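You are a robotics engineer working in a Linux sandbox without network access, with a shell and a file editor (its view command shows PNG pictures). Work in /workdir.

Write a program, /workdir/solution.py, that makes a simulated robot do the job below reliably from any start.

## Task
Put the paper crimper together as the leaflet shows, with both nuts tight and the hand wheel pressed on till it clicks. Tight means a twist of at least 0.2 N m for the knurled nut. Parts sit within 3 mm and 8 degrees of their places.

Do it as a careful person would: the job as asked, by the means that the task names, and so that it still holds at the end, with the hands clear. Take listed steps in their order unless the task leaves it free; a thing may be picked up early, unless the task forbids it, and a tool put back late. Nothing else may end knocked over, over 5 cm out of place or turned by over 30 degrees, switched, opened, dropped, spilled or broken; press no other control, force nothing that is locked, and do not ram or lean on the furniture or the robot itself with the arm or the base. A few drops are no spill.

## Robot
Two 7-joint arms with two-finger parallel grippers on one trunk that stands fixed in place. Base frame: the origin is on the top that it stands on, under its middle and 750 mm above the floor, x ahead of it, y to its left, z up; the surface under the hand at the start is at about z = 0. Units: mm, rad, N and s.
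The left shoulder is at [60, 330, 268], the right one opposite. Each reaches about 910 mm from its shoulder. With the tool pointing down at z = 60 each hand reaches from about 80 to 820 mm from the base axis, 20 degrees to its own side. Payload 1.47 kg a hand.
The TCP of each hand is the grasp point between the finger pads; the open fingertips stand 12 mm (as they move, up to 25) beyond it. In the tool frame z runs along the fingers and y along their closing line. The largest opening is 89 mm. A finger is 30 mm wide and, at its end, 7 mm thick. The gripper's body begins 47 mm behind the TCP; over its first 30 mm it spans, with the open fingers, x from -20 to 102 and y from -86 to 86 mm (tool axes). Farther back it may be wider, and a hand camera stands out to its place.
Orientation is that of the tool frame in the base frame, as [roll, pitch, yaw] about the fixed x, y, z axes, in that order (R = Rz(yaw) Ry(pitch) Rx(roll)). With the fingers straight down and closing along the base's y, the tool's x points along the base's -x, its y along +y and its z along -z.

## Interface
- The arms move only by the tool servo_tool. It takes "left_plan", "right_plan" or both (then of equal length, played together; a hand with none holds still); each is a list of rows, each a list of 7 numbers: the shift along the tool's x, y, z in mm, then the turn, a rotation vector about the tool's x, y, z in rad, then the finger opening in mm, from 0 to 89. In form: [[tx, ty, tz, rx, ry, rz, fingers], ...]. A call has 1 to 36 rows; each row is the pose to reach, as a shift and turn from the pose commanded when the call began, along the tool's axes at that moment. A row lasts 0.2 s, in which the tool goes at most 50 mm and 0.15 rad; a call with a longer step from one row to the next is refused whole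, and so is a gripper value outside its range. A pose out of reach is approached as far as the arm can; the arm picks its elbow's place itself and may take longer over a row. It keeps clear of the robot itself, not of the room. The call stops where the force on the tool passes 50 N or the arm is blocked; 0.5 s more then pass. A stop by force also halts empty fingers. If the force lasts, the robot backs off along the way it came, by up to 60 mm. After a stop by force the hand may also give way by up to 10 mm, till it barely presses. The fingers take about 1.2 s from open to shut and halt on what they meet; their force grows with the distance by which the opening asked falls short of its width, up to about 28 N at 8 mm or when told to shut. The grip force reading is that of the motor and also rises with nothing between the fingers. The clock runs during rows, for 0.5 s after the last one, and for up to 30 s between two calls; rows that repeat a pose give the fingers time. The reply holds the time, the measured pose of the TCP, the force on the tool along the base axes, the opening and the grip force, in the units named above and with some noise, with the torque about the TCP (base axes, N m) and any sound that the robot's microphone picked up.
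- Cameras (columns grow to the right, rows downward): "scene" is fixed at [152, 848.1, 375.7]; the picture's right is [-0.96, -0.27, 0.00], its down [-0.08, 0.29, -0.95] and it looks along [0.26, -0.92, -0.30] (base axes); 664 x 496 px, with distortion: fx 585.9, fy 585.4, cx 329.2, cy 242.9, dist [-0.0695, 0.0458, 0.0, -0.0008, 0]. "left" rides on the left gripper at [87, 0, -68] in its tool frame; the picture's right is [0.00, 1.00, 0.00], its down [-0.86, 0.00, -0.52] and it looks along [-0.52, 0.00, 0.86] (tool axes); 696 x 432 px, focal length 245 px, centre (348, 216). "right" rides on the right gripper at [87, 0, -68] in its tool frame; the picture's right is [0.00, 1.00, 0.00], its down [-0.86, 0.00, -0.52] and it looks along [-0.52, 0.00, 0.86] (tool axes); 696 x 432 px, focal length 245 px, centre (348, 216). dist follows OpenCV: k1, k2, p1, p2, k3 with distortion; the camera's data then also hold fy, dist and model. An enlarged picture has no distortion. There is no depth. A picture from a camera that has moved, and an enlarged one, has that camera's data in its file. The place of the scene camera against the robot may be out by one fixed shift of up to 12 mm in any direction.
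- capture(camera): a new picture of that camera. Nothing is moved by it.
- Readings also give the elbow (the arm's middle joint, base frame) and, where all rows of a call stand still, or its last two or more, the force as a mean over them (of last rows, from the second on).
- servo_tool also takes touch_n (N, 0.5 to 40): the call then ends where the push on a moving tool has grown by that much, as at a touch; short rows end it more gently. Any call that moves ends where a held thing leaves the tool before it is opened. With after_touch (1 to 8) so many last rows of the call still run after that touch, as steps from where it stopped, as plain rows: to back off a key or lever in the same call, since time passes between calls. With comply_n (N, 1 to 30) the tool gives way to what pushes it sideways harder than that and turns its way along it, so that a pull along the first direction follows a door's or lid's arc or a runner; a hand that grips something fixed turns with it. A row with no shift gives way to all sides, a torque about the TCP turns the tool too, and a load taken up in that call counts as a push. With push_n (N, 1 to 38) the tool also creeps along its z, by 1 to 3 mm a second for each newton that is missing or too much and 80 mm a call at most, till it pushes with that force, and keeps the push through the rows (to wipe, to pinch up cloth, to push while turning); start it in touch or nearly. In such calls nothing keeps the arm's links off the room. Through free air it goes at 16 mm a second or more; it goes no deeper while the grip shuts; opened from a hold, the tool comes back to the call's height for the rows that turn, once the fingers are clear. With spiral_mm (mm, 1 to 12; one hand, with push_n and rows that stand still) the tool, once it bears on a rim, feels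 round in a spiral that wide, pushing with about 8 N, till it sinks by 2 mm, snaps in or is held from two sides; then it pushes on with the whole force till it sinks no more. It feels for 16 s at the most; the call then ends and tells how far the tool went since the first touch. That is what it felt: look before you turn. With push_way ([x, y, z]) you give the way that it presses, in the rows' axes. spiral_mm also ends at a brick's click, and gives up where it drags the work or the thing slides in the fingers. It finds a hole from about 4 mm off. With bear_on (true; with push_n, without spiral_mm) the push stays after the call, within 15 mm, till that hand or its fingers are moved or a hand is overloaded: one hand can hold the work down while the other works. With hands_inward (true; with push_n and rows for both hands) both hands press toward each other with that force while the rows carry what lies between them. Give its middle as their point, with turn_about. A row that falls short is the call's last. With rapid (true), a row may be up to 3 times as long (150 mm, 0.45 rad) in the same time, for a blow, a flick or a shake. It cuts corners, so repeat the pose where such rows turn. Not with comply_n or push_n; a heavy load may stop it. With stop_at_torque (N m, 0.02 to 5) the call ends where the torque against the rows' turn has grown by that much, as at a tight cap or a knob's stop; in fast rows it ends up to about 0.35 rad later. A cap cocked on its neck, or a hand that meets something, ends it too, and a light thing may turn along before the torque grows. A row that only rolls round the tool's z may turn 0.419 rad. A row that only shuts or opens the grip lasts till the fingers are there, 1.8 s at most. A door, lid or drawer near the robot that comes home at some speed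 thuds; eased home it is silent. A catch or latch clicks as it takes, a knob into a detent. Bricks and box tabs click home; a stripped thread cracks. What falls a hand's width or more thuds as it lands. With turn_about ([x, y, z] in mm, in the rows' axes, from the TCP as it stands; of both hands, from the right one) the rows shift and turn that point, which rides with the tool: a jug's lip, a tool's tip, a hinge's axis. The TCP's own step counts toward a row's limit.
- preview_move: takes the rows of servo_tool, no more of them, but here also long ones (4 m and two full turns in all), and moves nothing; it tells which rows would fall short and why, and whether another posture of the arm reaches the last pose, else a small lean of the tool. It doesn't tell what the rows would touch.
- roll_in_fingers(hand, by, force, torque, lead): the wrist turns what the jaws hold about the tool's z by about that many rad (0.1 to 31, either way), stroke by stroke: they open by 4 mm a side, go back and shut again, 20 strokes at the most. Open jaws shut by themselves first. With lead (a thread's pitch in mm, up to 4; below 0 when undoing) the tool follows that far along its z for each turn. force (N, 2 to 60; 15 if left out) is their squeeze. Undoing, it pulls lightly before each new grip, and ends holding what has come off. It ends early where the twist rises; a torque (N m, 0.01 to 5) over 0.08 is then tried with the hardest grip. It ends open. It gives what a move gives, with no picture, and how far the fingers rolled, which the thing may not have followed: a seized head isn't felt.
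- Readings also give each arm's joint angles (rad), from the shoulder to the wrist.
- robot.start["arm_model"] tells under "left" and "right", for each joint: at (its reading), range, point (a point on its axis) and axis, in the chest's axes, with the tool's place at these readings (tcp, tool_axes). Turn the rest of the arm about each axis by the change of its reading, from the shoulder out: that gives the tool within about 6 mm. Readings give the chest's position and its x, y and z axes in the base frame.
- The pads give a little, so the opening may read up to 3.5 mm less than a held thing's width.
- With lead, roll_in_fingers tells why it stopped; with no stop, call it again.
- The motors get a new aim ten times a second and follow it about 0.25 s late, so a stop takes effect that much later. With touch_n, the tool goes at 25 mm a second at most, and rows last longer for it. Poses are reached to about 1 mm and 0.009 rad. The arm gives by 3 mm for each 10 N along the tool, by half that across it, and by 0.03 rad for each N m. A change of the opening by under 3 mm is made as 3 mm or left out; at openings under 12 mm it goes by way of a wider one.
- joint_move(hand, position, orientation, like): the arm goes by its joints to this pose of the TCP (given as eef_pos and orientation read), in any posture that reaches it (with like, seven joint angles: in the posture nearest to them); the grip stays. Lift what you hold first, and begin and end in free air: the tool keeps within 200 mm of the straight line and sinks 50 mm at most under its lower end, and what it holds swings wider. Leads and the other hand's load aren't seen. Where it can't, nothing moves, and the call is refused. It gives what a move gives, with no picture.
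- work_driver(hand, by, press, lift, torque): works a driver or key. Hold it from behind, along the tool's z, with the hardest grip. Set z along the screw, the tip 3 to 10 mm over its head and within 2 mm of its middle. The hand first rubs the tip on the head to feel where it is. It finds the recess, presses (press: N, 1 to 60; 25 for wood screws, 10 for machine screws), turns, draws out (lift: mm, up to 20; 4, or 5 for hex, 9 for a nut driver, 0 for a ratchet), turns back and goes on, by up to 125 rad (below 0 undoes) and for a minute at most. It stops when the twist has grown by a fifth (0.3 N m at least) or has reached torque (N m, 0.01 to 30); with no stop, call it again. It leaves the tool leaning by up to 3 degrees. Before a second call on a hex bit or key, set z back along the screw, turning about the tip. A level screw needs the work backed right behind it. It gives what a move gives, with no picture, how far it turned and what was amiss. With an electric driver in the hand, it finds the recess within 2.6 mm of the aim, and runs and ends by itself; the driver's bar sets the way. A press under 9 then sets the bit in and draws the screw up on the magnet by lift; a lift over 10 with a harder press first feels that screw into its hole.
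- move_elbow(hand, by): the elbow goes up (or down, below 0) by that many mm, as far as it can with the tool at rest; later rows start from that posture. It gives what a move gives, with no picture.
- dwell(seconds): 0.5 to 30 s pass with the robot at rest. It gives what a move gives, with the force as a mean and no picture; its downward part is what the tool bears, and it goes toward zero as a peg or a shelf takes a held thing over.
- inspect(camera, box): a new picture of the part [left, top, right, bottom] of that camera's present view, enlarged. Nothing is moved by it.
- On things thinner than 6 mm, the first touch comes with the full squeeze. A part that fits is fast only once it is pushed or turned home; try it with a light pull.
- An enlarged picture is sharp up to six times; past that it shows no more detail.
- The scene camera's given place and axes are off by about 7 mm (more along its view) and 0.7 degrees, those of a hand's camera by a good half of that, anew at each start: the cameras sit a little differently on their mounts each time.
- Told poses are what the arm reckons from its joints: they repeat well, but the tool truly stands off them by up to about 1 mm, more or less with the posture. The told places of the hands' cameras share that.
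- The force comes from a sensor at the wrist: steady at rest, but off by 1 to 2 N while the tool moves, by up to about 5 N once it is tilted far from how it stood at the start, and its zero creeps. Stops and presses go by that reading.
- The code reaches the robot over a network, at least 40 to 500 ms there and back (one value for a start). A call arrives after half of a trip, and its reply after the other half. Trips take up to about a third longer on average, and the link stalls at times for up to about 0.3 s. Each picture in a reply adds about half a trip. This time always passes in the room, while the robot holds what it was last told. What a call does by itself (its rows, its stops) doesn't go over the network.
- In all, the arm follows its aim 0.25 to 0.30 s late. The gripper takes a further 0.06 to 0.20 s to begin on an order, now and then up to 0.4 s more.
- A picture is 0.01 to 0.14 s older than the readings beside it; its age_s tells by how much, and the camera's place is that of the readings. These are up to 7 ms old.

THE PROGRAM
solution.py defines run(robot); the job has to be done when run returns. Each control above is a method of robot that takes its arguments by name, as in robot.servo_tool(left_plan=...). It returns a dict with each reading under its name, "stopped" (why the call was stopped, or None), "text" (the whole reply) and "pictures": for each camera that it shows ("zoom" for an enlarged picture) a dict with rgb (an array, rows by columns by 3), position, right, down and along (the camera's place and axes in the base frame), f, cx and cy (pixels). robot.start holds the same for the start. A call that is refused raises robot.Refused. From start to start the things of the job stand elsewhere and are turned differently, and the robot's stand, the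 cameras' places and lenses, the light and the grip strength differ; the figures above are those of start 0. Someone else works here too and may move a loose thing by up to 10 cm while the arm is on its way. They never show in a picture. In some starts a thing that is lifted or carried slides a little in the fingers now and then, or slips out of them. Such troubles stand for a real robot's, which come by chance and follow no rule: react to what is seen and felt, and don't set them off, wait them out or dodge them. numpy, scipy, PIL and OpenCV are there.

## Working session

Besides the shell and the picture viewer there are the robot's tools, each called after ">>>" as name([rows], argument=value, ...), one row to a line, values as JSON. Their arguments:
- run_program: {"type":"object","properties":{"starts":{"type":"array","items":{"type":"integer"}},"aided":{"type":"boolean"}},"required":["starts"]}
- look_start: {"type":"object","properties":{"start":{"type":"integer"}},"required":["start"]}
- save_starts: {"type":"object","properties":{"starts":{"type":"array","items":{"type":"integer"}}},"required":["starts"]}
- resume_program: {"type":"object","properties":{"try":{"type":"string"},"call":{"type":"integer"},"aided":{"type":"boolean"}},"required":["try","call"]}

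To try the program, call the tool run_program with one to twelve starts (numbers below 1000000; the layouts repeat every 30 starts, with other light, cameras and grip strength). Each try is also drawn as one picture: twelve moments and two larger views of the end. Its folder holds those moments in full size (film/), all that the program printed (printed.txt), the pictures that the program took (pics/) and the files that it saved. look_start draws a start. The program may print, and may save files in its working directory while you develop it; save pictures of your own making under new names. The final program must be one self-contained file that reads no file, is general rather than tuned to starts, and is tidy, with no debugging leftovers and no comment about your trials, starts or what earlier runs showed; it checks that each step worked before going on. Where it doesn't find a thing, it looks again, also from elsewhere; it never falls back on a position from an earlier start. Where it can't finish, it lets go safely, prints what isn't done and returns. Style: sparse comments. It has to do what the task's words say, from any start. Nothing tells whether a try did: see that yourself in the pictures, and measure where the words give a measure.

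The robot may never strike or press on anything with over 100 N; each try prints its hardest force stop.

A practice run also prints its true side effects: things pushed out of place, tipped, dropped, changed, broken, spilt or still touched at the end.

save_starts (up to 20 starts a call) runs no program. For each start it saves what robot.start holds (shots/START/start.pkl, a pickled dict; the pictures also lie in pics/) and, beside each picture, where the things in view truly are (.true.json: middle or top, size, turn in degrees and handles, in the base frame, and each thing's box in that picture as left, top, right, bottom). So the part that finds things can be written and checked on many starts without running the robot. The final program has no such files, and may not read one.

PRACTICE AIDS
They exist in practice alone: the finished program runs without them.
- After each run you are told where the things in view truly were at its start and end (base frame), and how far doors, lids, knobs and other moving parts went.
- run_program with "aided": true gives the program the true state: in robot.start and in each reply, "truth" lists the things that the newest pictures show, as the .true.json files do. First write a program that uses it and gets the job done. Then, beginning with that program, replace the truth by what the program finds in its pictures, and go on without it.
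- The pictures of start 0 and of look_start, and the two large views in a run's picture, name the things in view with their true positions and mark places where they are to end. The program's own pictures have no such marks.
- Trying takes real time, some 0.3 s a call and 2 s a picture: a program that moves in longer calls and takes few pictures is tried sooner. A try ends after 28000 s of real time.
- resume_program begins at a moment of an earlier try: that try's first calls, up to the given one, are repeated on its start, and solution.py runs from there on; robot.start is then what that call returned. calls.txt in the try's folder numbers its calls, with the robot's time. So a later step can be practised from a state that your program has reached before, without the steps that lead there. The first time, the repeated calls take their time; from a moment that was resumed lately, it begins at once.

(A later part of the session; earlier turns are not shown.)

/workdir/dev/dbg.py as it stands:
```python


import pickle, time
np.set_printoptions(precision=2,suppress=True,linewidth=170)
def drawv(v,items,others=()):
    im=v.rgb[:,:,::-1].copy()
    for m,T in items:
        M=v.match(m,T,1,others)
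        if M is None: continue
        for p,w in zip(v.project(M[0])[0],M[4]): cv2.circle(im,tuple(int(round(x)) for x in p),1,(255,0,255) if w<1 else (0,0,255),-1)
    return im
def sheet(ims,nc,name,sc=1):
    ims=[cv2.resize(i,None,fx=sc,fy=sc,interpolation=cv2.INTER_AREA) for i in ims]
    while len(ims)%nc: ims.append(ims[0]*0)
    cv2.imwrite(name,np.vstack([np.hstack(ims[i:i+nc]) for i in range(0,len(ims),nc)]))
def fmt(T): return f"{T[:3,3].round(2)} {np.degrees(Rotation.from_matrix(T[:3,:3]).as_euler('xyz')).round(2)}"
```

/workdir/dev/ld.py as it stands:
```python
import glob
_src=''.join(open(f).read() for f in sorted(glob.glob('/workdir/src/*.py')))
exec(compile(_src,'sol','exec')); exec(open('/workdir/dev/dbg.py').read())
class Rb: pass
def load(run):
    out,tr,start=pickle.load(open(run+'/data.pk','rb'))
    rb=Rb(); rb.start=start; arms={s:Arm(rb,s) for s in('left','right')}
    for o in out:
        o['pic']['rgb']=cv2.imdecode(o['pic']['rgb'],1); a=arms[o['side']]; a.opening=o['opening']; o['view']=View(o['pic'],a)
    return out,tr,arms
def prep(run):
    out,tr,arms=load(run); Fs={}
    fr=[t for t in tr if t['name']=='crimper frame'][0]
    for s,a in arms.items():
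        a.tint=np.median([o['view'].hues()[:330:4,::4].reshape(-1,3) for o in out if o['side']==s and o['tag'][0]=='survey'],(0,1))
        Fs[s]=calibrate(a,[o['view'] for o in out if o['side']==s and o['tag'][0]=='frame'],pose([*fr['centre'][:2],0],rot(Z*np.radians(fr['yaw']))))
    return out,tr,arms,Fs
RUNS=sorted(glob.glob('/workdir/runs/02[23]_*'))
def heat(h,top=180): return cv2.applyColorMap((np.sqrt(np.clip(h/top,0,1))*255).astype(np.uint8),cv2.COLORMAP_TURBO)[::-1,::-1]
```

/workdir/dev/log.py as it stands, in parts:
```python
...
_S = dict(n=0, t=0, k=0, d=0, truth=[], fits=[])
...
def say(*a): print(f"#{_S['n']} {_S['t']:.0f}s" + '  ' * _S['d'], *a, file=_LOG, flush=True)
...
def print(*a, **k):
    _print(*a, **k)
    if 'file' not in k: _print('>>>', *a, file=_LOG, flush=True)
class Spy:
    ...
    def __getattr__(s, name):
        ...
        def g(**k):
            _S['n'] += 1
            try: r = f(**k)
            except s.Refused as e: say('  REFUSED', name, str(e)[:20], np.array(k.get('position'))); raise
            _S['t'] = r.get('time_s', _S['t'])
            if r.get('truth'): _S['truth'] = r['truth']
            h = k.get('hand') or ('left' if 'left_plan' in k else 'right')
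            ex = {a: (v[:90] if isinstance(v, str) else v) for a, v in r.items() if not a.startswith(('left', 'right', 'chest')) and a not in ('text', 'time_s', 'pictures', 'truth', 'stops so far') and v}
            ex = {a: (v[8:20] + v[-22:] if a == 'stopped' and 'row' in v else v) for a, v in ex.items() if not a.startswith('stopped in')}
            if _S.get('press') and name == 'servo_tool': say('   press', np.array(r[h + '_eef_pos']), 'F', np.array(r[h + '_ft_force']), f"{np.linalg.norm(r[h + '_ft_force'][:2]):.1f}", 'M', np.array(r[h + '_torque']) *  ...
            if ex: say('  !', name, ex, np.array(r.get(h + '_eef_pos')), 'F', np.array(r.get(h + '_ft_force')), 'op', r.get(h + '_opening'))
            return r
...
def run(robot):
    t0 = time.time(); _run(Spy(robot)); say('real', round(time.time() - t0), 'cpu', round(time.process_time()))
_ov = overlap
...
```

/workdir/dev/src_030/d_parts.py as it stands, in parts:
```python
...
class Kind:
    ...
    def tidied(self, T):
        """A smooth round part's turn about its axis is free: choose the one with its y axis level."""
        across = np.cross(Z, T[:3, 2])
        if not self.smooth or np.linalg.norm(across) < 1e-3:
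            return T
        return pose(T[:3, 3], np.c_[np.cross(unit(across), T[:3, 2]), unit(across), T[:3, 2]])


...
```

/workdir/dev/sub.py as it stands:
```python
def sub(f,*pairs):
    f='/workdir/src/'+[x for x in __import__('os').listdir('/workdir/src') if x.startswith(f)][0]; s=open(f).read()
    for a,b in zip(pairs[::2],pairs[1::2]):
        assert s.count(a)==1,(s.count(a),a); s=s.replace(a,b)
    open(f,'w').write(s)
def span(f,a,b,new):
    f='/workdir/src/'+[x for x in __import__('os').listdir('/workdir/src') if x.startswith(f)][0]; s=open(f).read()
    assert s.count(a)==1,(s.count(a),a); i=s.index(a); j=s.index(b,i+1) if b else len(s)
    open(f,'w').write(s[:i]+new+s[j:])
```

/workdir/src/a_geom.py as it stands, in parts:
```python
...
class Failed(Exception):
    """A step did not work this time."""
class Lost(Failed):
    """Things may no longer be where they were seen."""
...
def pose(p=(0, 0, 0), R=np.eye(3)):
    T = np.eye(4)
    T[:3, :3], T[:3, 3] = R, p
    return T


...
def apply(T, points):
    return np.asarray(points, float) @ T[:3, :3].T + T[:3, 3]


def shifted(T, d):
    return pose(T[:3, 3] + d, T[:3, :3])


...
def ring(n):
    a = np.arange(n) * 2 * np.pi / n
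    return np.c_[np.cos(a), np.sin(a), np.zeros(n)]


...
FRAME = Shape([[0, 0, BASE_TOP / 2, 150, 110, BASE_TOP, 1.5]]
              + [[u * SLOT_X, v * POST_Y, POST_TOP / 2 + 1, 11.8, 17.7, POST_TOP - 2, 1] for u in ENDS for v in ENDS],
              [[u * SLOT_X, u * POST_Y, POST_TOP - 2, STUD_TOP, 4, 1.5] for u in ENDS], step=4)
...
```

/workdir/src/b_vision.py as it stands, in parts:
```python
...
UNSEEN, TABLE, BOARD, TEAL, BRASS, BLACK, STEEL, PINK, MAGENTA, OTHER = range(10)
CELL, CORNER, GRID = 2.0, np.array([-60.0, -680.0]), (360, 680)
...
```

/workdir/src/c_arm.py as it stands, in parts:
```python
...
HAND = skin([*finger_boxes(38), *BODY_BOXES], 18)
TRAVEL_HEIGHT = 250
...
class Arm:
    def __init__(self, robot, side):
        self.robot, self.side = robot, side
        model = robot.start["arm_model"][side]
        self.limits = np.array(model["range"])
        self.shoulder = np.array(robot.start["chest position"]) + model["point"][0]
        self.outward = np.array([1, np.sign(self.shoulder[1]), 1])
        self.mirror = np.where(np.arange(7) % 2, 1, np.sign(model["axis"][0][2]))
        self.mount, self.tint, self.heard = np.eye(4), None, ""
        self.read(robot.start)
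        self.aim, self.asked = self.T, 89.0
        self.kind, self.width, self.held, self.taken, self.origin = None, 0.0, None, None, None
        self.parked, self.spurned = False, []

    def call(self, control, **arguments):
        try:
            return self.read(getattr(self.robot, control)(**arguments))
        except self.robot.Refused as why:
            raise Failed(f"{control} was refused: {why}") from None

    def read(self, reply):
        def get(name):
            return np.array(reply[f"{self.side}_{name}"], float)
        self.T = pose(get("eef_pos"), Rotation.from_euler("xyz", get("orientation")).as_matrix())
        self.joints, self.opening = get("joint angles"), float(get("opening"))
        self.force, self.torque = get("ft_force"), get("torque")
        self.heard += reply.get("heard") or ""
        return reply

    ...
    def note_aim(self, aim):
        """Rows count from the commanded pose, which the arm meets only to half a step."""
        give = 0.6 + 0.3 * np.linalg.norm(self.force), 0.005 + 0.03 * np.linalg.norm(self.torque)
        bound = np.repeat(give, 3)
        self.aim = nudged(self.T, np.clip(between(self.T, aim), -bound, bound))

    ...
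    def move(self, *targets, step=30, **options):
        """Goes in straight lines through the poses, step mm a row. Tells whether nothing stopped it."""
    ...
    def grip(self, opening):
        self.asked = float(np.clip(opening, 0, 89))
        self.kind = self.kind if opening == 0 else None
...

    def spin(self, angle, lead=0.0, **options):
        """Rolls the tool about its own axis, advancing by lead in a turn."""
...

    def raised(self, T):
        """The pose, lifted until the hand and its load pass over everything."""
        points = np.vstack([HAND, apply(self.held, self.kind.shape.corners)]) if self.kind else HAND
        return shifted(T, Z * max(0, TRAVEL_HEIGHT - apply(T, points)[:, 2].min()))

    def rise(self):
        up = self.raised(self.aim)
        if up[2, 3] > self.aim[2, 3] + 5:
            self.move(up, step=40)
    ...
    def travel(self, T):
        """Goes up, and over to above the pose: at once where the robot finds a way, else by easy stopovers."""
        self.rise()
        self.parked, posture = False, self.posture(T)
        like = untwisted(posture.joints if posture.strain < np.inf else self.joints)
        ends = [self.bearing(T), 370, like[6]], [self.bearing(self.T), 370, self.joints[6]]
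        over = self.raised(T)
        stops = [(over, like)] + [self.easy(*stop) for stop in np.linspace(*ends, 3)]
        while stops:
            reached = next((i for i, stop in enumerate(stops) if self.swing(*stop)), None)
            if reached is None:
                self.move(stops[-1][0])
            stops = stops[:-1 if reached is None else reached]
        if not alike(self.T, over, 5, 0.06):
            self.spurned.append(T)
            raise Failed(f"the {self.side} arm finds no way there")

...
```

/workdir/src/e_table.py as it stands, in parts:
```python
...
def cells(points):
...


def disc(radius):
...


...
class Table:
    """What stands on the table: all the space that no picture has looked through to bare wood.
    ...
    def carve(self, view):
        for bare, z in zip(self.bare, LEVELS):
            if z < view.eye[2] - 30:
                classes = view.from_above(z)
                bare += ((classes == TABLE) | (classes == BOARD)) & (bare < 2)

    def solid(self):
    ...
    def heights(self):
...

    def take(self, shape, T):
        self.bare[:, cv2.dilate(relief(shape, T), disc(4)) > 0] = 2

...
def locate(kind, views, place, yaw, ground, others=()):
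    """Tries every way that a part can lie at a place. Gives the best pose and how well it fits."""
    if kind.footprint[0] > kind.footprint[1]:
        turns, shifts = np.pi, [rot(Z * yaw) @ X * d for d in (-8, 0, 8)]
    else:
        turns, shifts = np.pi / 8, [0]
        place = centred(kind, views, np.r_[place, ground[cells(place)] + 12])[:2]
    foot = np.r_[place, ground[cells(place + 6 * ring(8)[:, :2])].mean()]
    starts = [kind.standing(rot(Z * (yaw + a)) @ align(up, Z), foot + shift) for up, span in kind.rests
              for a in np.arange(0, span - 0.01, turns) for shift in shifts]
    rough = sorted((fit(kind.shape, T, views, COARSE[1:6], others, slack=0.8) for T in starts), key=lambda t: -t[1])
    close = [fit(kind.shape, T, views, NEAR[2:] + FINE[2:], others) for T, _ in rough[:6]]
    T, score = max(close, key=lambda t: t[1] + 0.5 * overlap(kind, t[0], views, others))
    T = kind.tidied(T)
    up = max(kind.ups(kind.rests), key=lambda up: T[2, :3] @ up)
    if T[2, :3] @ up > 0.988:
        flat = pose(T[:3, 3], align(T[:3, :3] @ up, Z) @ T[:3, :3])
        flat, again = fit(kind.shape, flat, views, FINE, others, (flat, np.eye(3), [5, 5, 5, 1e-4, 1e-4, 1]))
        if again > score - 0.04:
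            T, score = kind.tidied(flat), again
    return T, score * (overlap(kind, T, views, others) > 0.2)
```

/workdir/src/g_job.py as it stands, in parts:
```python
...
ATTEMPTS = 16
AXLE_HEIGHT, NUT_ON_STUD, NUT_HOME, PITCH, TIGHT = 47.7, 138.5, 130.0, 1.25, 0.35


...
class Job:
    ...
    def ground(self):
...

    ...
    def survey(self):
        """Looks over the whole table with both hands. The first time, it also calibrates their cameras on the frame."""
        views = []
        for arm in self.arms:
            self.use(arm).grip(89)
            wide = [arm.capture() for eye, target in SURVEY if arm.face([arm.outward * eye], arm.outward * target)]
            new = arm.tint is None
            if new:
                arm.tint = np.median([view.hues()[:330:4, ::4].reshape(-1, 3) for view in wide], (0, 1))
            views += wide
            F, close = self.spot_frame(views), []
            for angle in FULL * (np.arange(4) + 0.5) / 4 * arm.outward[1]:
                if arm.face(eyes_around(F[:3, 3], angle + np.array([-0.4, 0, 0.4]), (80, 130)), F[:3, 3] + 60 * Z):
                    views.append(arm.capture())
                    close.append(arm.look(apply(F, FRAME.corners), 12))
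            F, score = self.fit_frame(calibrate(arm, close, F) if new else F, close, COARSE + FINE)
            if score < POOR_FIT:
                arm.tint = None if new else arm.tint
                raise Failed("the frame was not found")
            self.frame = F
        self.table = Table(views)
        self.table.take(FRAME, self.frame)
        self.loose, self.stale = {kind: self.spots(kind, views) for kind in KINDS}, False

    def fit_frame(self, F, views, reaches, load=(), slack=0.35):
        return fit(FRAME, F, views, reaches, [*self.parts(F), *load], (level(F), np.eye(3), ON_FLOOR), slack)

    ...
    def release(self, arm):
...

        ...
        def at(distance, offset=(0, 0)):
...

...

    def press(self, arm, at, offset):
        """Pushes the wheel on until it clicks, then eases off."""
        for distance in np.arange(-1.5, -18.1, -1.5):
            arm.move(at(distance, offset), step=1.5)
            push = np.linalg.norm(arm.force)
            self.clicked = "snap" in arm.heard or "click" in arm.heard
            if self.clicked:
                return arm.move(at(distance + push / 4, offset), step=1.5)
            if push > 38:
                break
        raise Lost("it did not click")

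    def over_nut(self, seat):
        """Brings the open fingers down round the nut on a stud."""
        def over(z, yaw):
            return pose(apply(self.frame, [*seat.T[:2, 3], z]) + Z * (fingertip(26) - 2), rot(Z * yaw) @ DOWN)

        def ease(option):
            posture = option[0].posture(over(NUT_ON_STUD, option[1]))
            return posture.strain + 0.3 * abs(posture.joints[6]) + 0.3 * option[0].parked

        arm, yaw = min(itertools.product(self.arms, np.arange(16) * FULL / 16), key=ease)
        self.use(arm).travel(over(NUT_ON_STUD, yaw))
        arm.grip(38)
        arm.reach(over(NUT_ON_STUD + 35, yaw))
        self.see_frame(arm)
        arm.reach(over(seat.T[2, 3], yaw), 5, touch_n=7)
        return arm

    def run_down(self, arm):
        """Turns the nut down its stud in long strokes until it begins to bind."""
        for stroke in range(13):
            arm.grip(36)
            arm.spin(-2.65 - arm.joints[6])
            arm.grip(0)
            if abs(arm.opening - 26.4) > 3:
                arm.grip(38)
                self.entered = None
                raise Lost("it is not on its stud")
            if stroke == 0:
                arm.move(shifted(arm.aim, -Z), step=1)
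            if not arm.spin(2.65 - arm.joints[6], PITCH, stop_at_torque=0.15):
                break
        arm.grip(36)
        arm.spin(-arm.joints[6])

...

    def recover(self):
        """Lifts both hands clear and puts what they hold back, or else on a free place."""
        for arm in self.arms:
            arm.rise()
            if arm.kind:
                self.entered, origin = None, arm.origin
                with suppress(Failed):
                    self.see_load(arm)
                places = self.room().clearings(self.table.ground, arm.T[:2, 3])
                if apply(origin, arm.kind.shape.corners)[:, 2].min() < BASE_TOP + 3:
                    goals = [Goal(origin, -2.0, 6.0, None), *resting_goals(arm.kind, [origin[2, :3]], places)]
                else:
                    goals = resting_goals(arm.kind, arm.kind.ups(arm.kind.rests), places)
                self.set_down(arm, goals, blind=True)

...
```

>>> resume_program(try="033_start71", call=422)

```text
start 71: the program ran to its end; ended at 876 s after 71 calls; force stops 0; side effects: crimp nut1 is still touched; picture: runs/034_start71/film.png
truly, at the start (base frame, mm): crimper frame middle [299.0, -5.0, 70.0], turned -121.0 degrees; bearing block middle [200.0, -331.0, 22.0], turned -152.0 degrees; pressure block middle [377.0, -268.0, 18.0], turned -122.0 degrees; bearing block middle [388.0, -382.0, 10.0], turned -139.0 degrees; pressure block middle [362.0, -330.0, 22.0], turned 66.0 degrees; drive roller middle [199.0, 304.0, 23.0], turned -177.0 degrees; top roller middle [288.0, 320.0, 23.0], turned -177.0 degrees; bridge plate middle [209.0, -209.0, 23.0], turned 150.0 degrees; knurled nut middle [244.0, -341.0, 19.0], turned -97.0 degrees; knurled nut middle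 [308.0, -298.0, 19.0], turned -167.0 degrees; hand wheel middle [226.0, 135.0, 22.0], turned 104.0 degrees; wide three-petal cone middle [432.0, 96.0, 18.0], its own corners [[397.0, 130.0, 16.0], [405.0, 57.0, 9.0], [423.0, 57.0, 30.0], [458.0, 102.0, 3.0]], 49% lying open; narrow three-petal cone middle [429.0, 14.0, 27.0], its own corners [[403.0, 43.0, 2.0], [417.0, -24.0, 2.0], [454.0, -14.0, 2.0], [460.0, 41.0, 1.0]], 67% lying open; flattened three-petal cone middle [509.0, 186.0, 12.0], its own corners [[501.0, 207.0, 1.0], [474.0, 158.0, 0.0], [560.0, 142.0, 5.0], [505.0, 208.0, 3.0]], 62% lying open; wide two-petal cone middle [496.0, -36.0, 11.0], its own corners [[466.0, -28.0, 23.0], [486.0, -63.0, 1.0], [497.0, -70.0, 15.0], [514.0, -21.0, 4.0]], 47% lying open; glue nozzle middle [480.0, -345.0, 169.0], turned to 120.0 degrees (shut 0.0, open 120.0)
truly, at the end (base frame, mm): crimper frame middle [299.0, -6.0, 70.0], turned -121.0 degrees; bearing block middle [325.0, 37.0, 27.0], turned -121.0 degrees; pressure block middle [273.0, -49.0, 97.0], turned -121.0 degrees; bearing block middle [274.0, -48.0, 27.0], turned -121.0 degrees; pressure block middle [325.0, 38.0, 97.0], turned 59.0 degrees; drive roller middle [294.0, -14.0, 48.0], turned -31.0 degrees; top roller middle [299.0, -4.0, 76.0], turned -31.0 degrees; bridge plate middle [299.0, -5.0, 125.0], turned -121.0 degrees; knurled nut middle [244.0, -341.0, 19.0], turned -97.0 degrees; knurled nut middle [288.0, -57.0, 130.0], turned 163.0 degrees; hand wheel middle [226.0, 135.0, 22.0], turned 104.0 degrees; narrow three-petal cone middle [429.0, 14.0, 27.0], its own corners [[403.0, 43.0, 2.0], [417.0, -24.0, 2.0], [454.0, -14.0, 2.0], [460.0, 41.0, 1.0]], 67% lying open; wide three-petal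 cone middle [432.0, 96.0, 18.0], its own corners [[397.0, 130.0, 16.0], [405.0, 57.0, 9.0], [423.0, 57.0, 30.0], [458.0, 102.0, 3.0]], 49% lying open; wide two-petal cone middle [496.0, -36.0, 11.0], its own corners [[466.0, -28.0, 23.0], [486.0, -63.0, 1.0], [497.0, -70.0, 15.0], [514.0, -21.0, 4.0]], 47% lying open; parts board middle [262.0, -279.0, 5.0], turned -88.0 degrees; one-petal cone middle [540.0, -101.0, 6.0], its own corners [[524.0, -89.0, 13.0], [523.0, -111.0, 11.0], [557.0, -103.0, 2.0], [557.0, -99.0, 2.0]], 84% lying open
truly, parts that move: glue nozzle turns from 0 (shut) to 120 (open) degrees: 120 at the start, 120 to 120 on the way, 120 at the end; sixty second key slides from 0 (shut) to 2 (open) mm: -0 at the start, -0 to -0 on the way, -0 at the end; thirty second key slides from 0 (shut) to 2 (open) mm: -0 at the start, -0 to -0 on the way, -0 at the end
right [288.6 -55.8 153.5] 25.8 -0.284
open [-0.03 -0.06 -0.01]
shut [-0.01 -0.08  0.04] 27.0
undone [-0.11 -0.13  0.  ]
[ 0.01  0.01 -0.01  0.01  0.01  0.   -0.03  0.02 -0.01  0.02  0.04  0.07  0.11  0.13  0.17  0.24  0.32  0.32  0.26  0.22  0.15  0.09  0.12  0.32  0.29  0.25  0.2   0.14  0.08  0.16  0.29  0.28  0.22
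  0.2 ] 27.0 [-0.1  0.2 -0.1]
open [-0.02  0.   -0.01]
shut [ 0.02 -0.13 -0.02] 27.0
[0.09 0.04 0.22 0.31 0.24 0.2  0.17 0.09 0.11 0.31] 26.2 [ 2.6 -2.4  0.5]
open [0. 0. 0.]
shut [-0.09 -0.2   0.04] 27.0
[0.16 0.08 0.09 0.23 0.23 0.26 0.16 0.14 0.08 0.14] 25.8 [ 3.8 -1.7  0.1]
time_s: 876.0
left_eef_pos: [339.8, 682.5, 379.9]
left_orientation: [3.141, 0.002, 0.0]
left_ft_force: [0.5, 0.2, 0.4]
left_torque: [-0.04, 0.07, 0.01]
left_opening: 69.5
left_grip_force: 0.3
left_joint angles: [-0.771, -0.08, -0.12, 1.693, -0.012, 1.529, -0.89]
left_elbow: [76.1, 354.0, 564.0]
right_eef_pos: [289.1, -56.1, 154.2]
right_orientation: [-3.14, -0.007, -2.171]
right_ft_force: [0.3, -0.7, 0.3]
right_torque: [-0.01, -0.03, -0.08]
right_opening: 26.2
right_grip_force: 28.0
right_joint angles: [2.557, -1.641, -1.145, 2.414, -1.285, 1.909, -2.246]
right_elbow: [331.2, -451.9, 269.1]
right joints allow a turn about the tool's z of: [6.109, -0.873]
chest position: [0.0, -0.0, 268.1]
chest axes: [[1.0, 0.0, 0.0], [0.0, 1.0, 0.0], [0.0, 0.0, 1.0]]
stopped in row 10 (right hand): the torque grew by the amount asked; the commanded pose is now the measured one
```

```bash
cd /workdir && cat > /tmp/e3.py <<'EOF'
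exec(open('/workdir/dev/sub.py').read())
span('g', '    def press(self, arm, at, offset):', '    def over_nut(', '''    def press(self, arm, at, offset):
        """Pushes the wheel on until it clicks. Should the frame slide first, it holds better against a brisk push."""
        for distance in [*np.arange(-1.5, -13.6, -1.5), -19, -25]:
            brisk = distance < -15
            if brisk:
                arm.move(at(distance + 20, offset), step=5)
            arm.move(at(distance, offset), step=21 if brisk else 1.5)
            push = np.linalg.norm(arm.force)
            self.clicked = "snap" in arm.heard or "click" in arm.heard
            if self.clicked:
                return arm.move(at(distance + push / 4, offset), step=1.5)
            if push > 32:
                break
        raise Lost("it did not click")

''')
span('g', '    def run_down(self, arm):', '    def recover(', '''    def take_nut(self, arm):
        """Takes a fresh grip on the nut with the wrist wound back. Gives the torque's reading at rest."""
        arm.grip(36)
        arm.spin(-STROKE - arm.joints[6])
        arm.lift_elbow()
        rest = arm.torque[2]
        arm.grip(0)
        if abs(arm.opening - 26.4) > 3:
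            arm.grip(38)
            self.entered = None
            raise Lost("it is not on its stud")
        return rest

    def tighten(self, seat):
        """Runs a nut down in long strokes until it binds, then turns it on in small steps, reading the twist."""
        arm, loose, twist = self.over_nut(seat), seat.T[2, 3] > NUT_HOME, 0.0
        for stroke in range(16):
            rest = self.take_nut(arm)
            if loose:
                if stroke == 0:
                    arm.move(shifted(arm.aim, -Z), step=1)
                loose = arm.spin(STROKE - arm.joints[6], PITCH, stop_at_torque=0.15)
                continue
            for _ in range(20):
                arm.spin(0.06)
                twist = max(twist, arm.torque[2] - rest)
                if twist > WELL_TIGHT:
                    break
            if twist > TIGHT:
                seat.T[2, 3] = NUT_HOME
                break
            loose = twist < 0.1
        arm.width = 30
        self.release(arm)
        if twist < TIGHT:
            raise Failed("it did not come tight")

''')
sub('g', 'AXLE_HEIGHT, NUT_ON_STUD, NUT_HOME, PITCH, TIGHT = 47.7, 138.5, 130.0, 1.25, 0.35\n',
 'AXLE_HEIGHT, NUT_ON_STUD, NUT_HOME = 47.7, 138.5, 130.0\nPITCH, STROKE, TIGHT, WELL_TIGHT = 1.25, 2.65, 0.23, 0.29\n',
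 '''        self.table.take(FRAME, self.frame)
''', '''        self.table.take(FRAME, self.frame)
        overhead = self.table.overhead()
        for arm in self.arms:
            arm.overhead = overhead
''')
sub('c', '''        self.force, self.torque = get("ft_force"), get("torque")
''', '''        self.force, self.torque, self.elbow = get("ft_force"), get("torque"), get("elbow")
''', '''    def raised(self, T):
        """The pose, lifted until the hand and its load pass over everything."""
        points = np.vstack([HAND, apply(self.held, self.kind.shape.corners)]) if self.kind else HAND
        return shifted(T, Z * max(0, TRAVEL_HEIGHT - apply(T, points)[:, 2].min()))

    def rise(self):
        up = self.raised(self.aim)
''', '''    def lift_elbow(self):
        if self.elbow[2] < 420:
            with suppress(Failed):
                self.call("move_elbow", hand=self.side, by=float(540 - self.elbow[2]))
                self.note_aim(self.aim)

    def raised(self, T, toward=None):
        """The pose, lifted until the hand and its load pass over everything there, or on the way to another pose."""
        points = np.vstack([HAND, apply(self.held, self.kind.shape.corners)]) if self.kind else HAND
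        way = T[:3, 3] if toward is None else np.linspace(T[:3, 3], toward[:3, 3], 12)
        return shifted(T, Z * max(0, self.overhead[cells(way)].max() - apply(T, points)[:, 2].min()))

    def rise(self, toward=None):
        up = self.raised(self.aim, toward)
''', '''        self.rise()
        self.parked, posture''', '''        self.rise(T)
        self.parked, posture''', 'over = self.raised(T)\n', 'over = self.raised(T, self.T)\n',
'''        self.parked, self.spurned = False, []
''', '''        self.parked, self.spurned, self.overhead = False, [], np.full(GRID, TRAVEL_HEIGHT)
''')
sub('e', '''                bare += ((classes == TABLE) | (classes == BOARD)) & (bare < 2)
''', '''                wood = ((classes == TABLE) | (classes == BOARD)).astype(np.uint8)
                bare += (cv2.morphologyEx(wood, cv2.MORPH_OPEN, disc(2)) if z > 45 else wood) & (bare < 2)
''', '''    def take(self, shape, T):''', '''    def overhead(self):
        """How high a travelling hand has to be over each cell."""
        tall = cv2.morphologyEx(self.heights(), cv2.MORPH_OPEN, disc(8))
        return np.maximum(cv2.dilate(tall, disc(120)) + 40, TRAVEL_HEIGHT)

    def take(self, shape, T):''',
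'''        if again > score - 0.04:
            T, score = kind.tidied(flat), again
''', '''        if again > score - 0.04:
            sunk = foot[2] - apply(flat, kind.shape.corners)[:, 2].min()
            T, score = kind.tidied(shifted(flat, Z * sunk * (abs(sunk) < 2.5))), again
''', '''    foot = np.r_[place, ground[cells(place + 6 * ring(8)[:, :2])].mean()]
''', '''    foot = np.r_[place, ground[cells(place + 6 * ring(8)[:, :2])].mean()]
''')
s=open('/workdir/dev/log.py').read()
s=s.replace("'truth', 'stops so far') and v}","'truth', 'stops so far', 'head pan, tilt') and v}")
s=s.replace("            if _S.get('press')","""            if h + '_elbow' in r and r[h + '_elbow'][2] < _S.get('low', 400) - 15: _S['low'] = r[h + '_elbow'][2]; say('LOW ELBOW', name, h, np.array(r[h + '_elbow']))
            if name == 'move_elbow': say('elbow', np.array(r[h + '_elbow']), np.array(r[h + '_eef_pos']))
            if h + '_grip_force' in r: _S['grip'] = max(_S.get('grip', 0), r[h + '_grip_force'])
            if _S.get('press')""")
s=s.replace("'cpu', round(time.process_time()))","'cpu', round(time.process_time()), 'grip', _S['grip'])")
s+='''_sp = Arm.spin
def _spin(s, a, *k, **o):
    r = _sp(s, a, *k, **o)
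    if a == 0.06: _S.setdefault('tw', []).append(s.torque[2])
    elif _S.get('tw'): say('twist', _S.pop('tw'))
    return r
Arm.spin = _spin
_rel = Job.release
def _release(s, a):
    if _S.get('tw'): say('twist', np.array(_S.pop('tw')) * 100)
    _rel(s, a)
Job.release = _release
'''
open('/workdir/dev/log.py','w').write(s)
EOF
python /tmp/e3.py && dev/mk && cat > dev/t11.py <<'EOF'
exec(open('/workdir/dev/ld.py').read())
ims=[]
for i in (4,7,9,10):
    run=RUNS[i]; out,tr,arms,Fs=prep(run)
    vs=[o['view'] for o in out if o['tag'][0]=='survey']; t=Table(vs)
    t0=time.time(); O=t.overhead(); print(time.time()-t0, [O[cells(p)] for p in ([400,-380],[250,-430],[411,-588],[300,0],[300,300],[500,100],[340,682],[340,-682])])
    ims.append(np.hstack([heat(t.heights(),300),heat(O-250,100)]))
cv2.imwrite('/tmp/t9.png',np.vstack(ims))
EOF
OMP_NUM_THREADS=1 python dev/t11.py
```

```text
0.14833664894104004 [np.float32(250.0), np.float32(250.0), np.float32(340.0), np.float32(250.0), np.float32(250.0), np.float32(340.0), np.float32(340.0), np.float32(250.0)]
0.14583683013916016 [np.float32(250.0), np.float32(300.0), np.float32(340.0), np.float32(250.0), np.float32(250.0), np.float32(340.0), np.float32(340.0), np.float32(340.0)]
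0.14661431312561035 [np.float32(250.0), np.float32(250.0), np.float32(340.0), np.float32(250.0), np.float32(250.0), np.float32(340.0), np.float32(340.0), np.float32(340.0)]
0.14417767524719238 [np.float32(250.0), np.float32(250.0), np.float32(340.0), np.float32(250.0), np.float32(250.0), np.float32(340.0), np.float32(340.0), np.float32(250.0)]
```

View /tmp/t9.png

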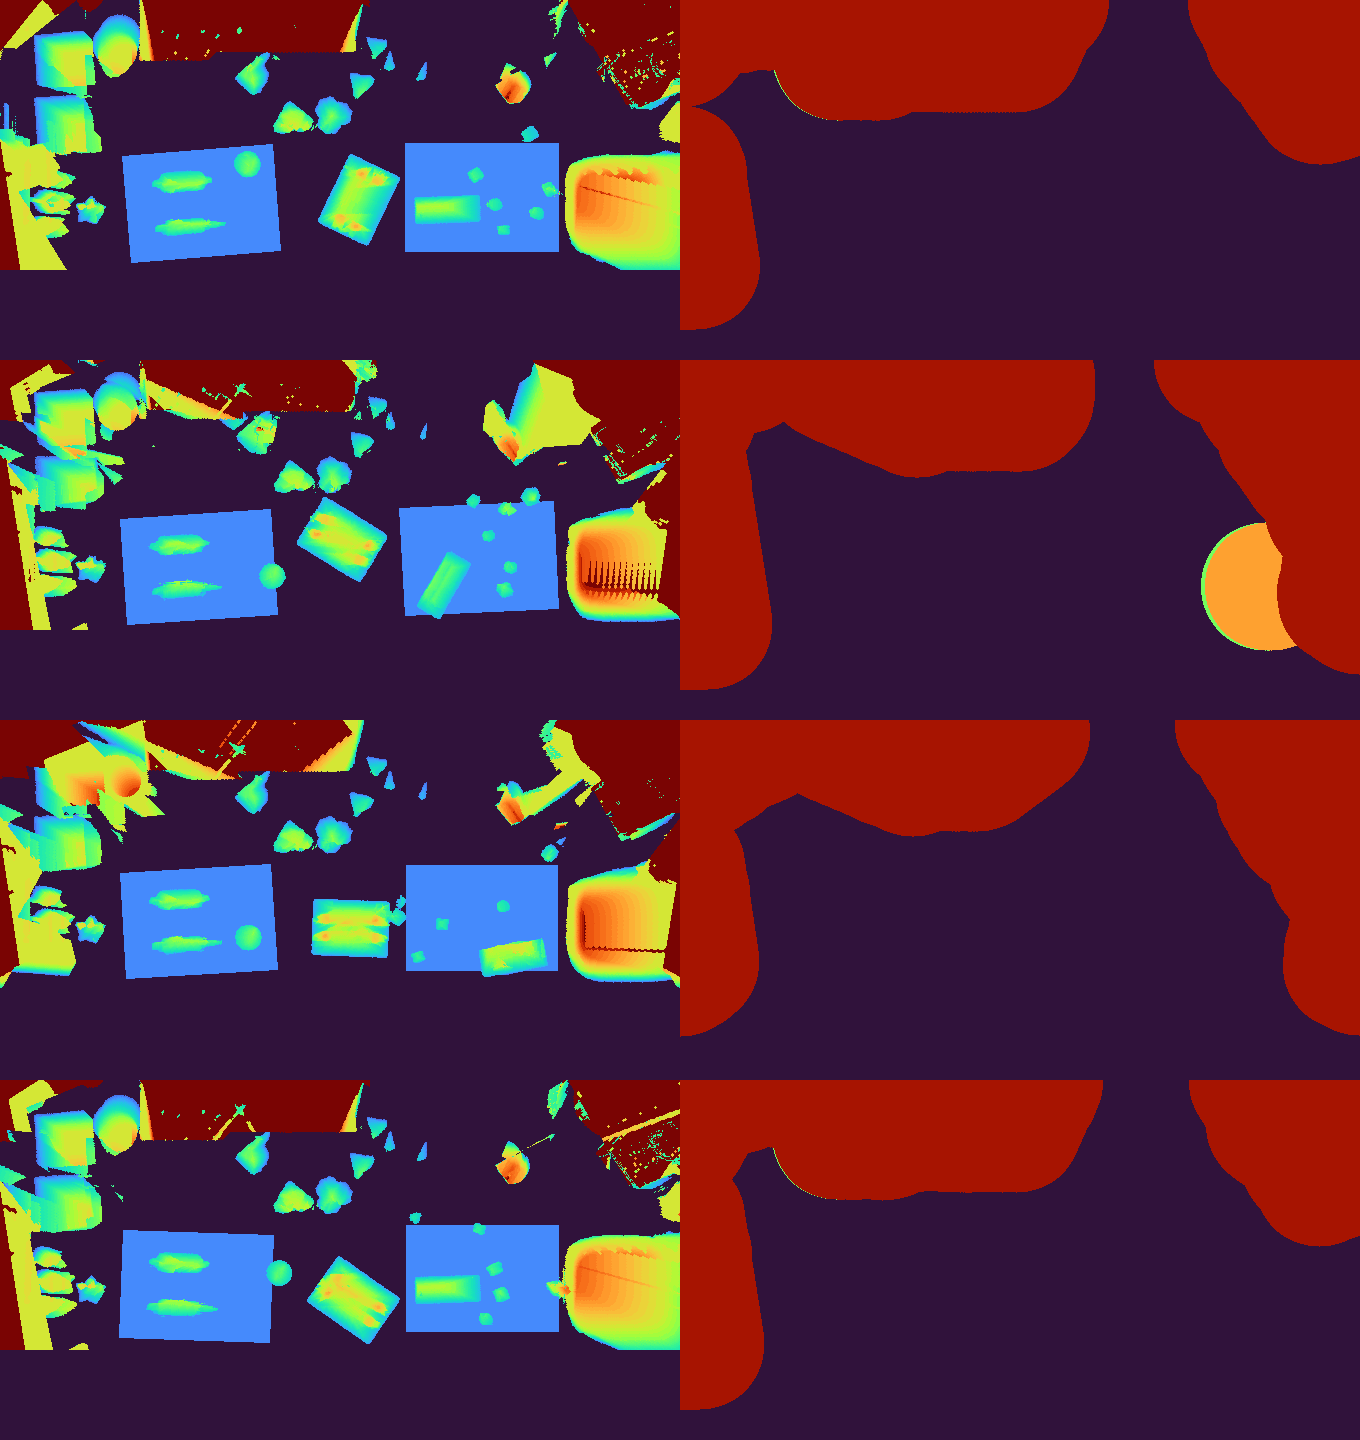

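```bash
cd /workdir; wc -l src/*.py solution.py; ls runs | tail -20; cat dev/mk
```

```text
   225 src/a_geom.py
   169 src/b_vision.py
   260 src/c_arm.py
    70 src/d_parts.py
   157 src/e_table.py
   166 src/f_plan.py
   617 src/g_job.py
  1799 solution.py
  3463 total
030_start71
030_start73
030_start77
030_start78
030_start80
031_start71
032_start71
033_start60
033_start63
033_start65
033_start66
033_start68
033_start69
033_start71
033_start72
033_start73
033_start74
033_start78
033_start80
034_start71
#!/bin/sh
cd /workdir; if [ "$1" = final ]; then cat src/*.py > solution.py; else cat src/*.py dev/log.py "$@" > solution.py; fi; python -c "import ast;ast.parse(open('/workdir/solution.py').read())"; python -m pyflakes solution.py 2>/dev/null | head
```

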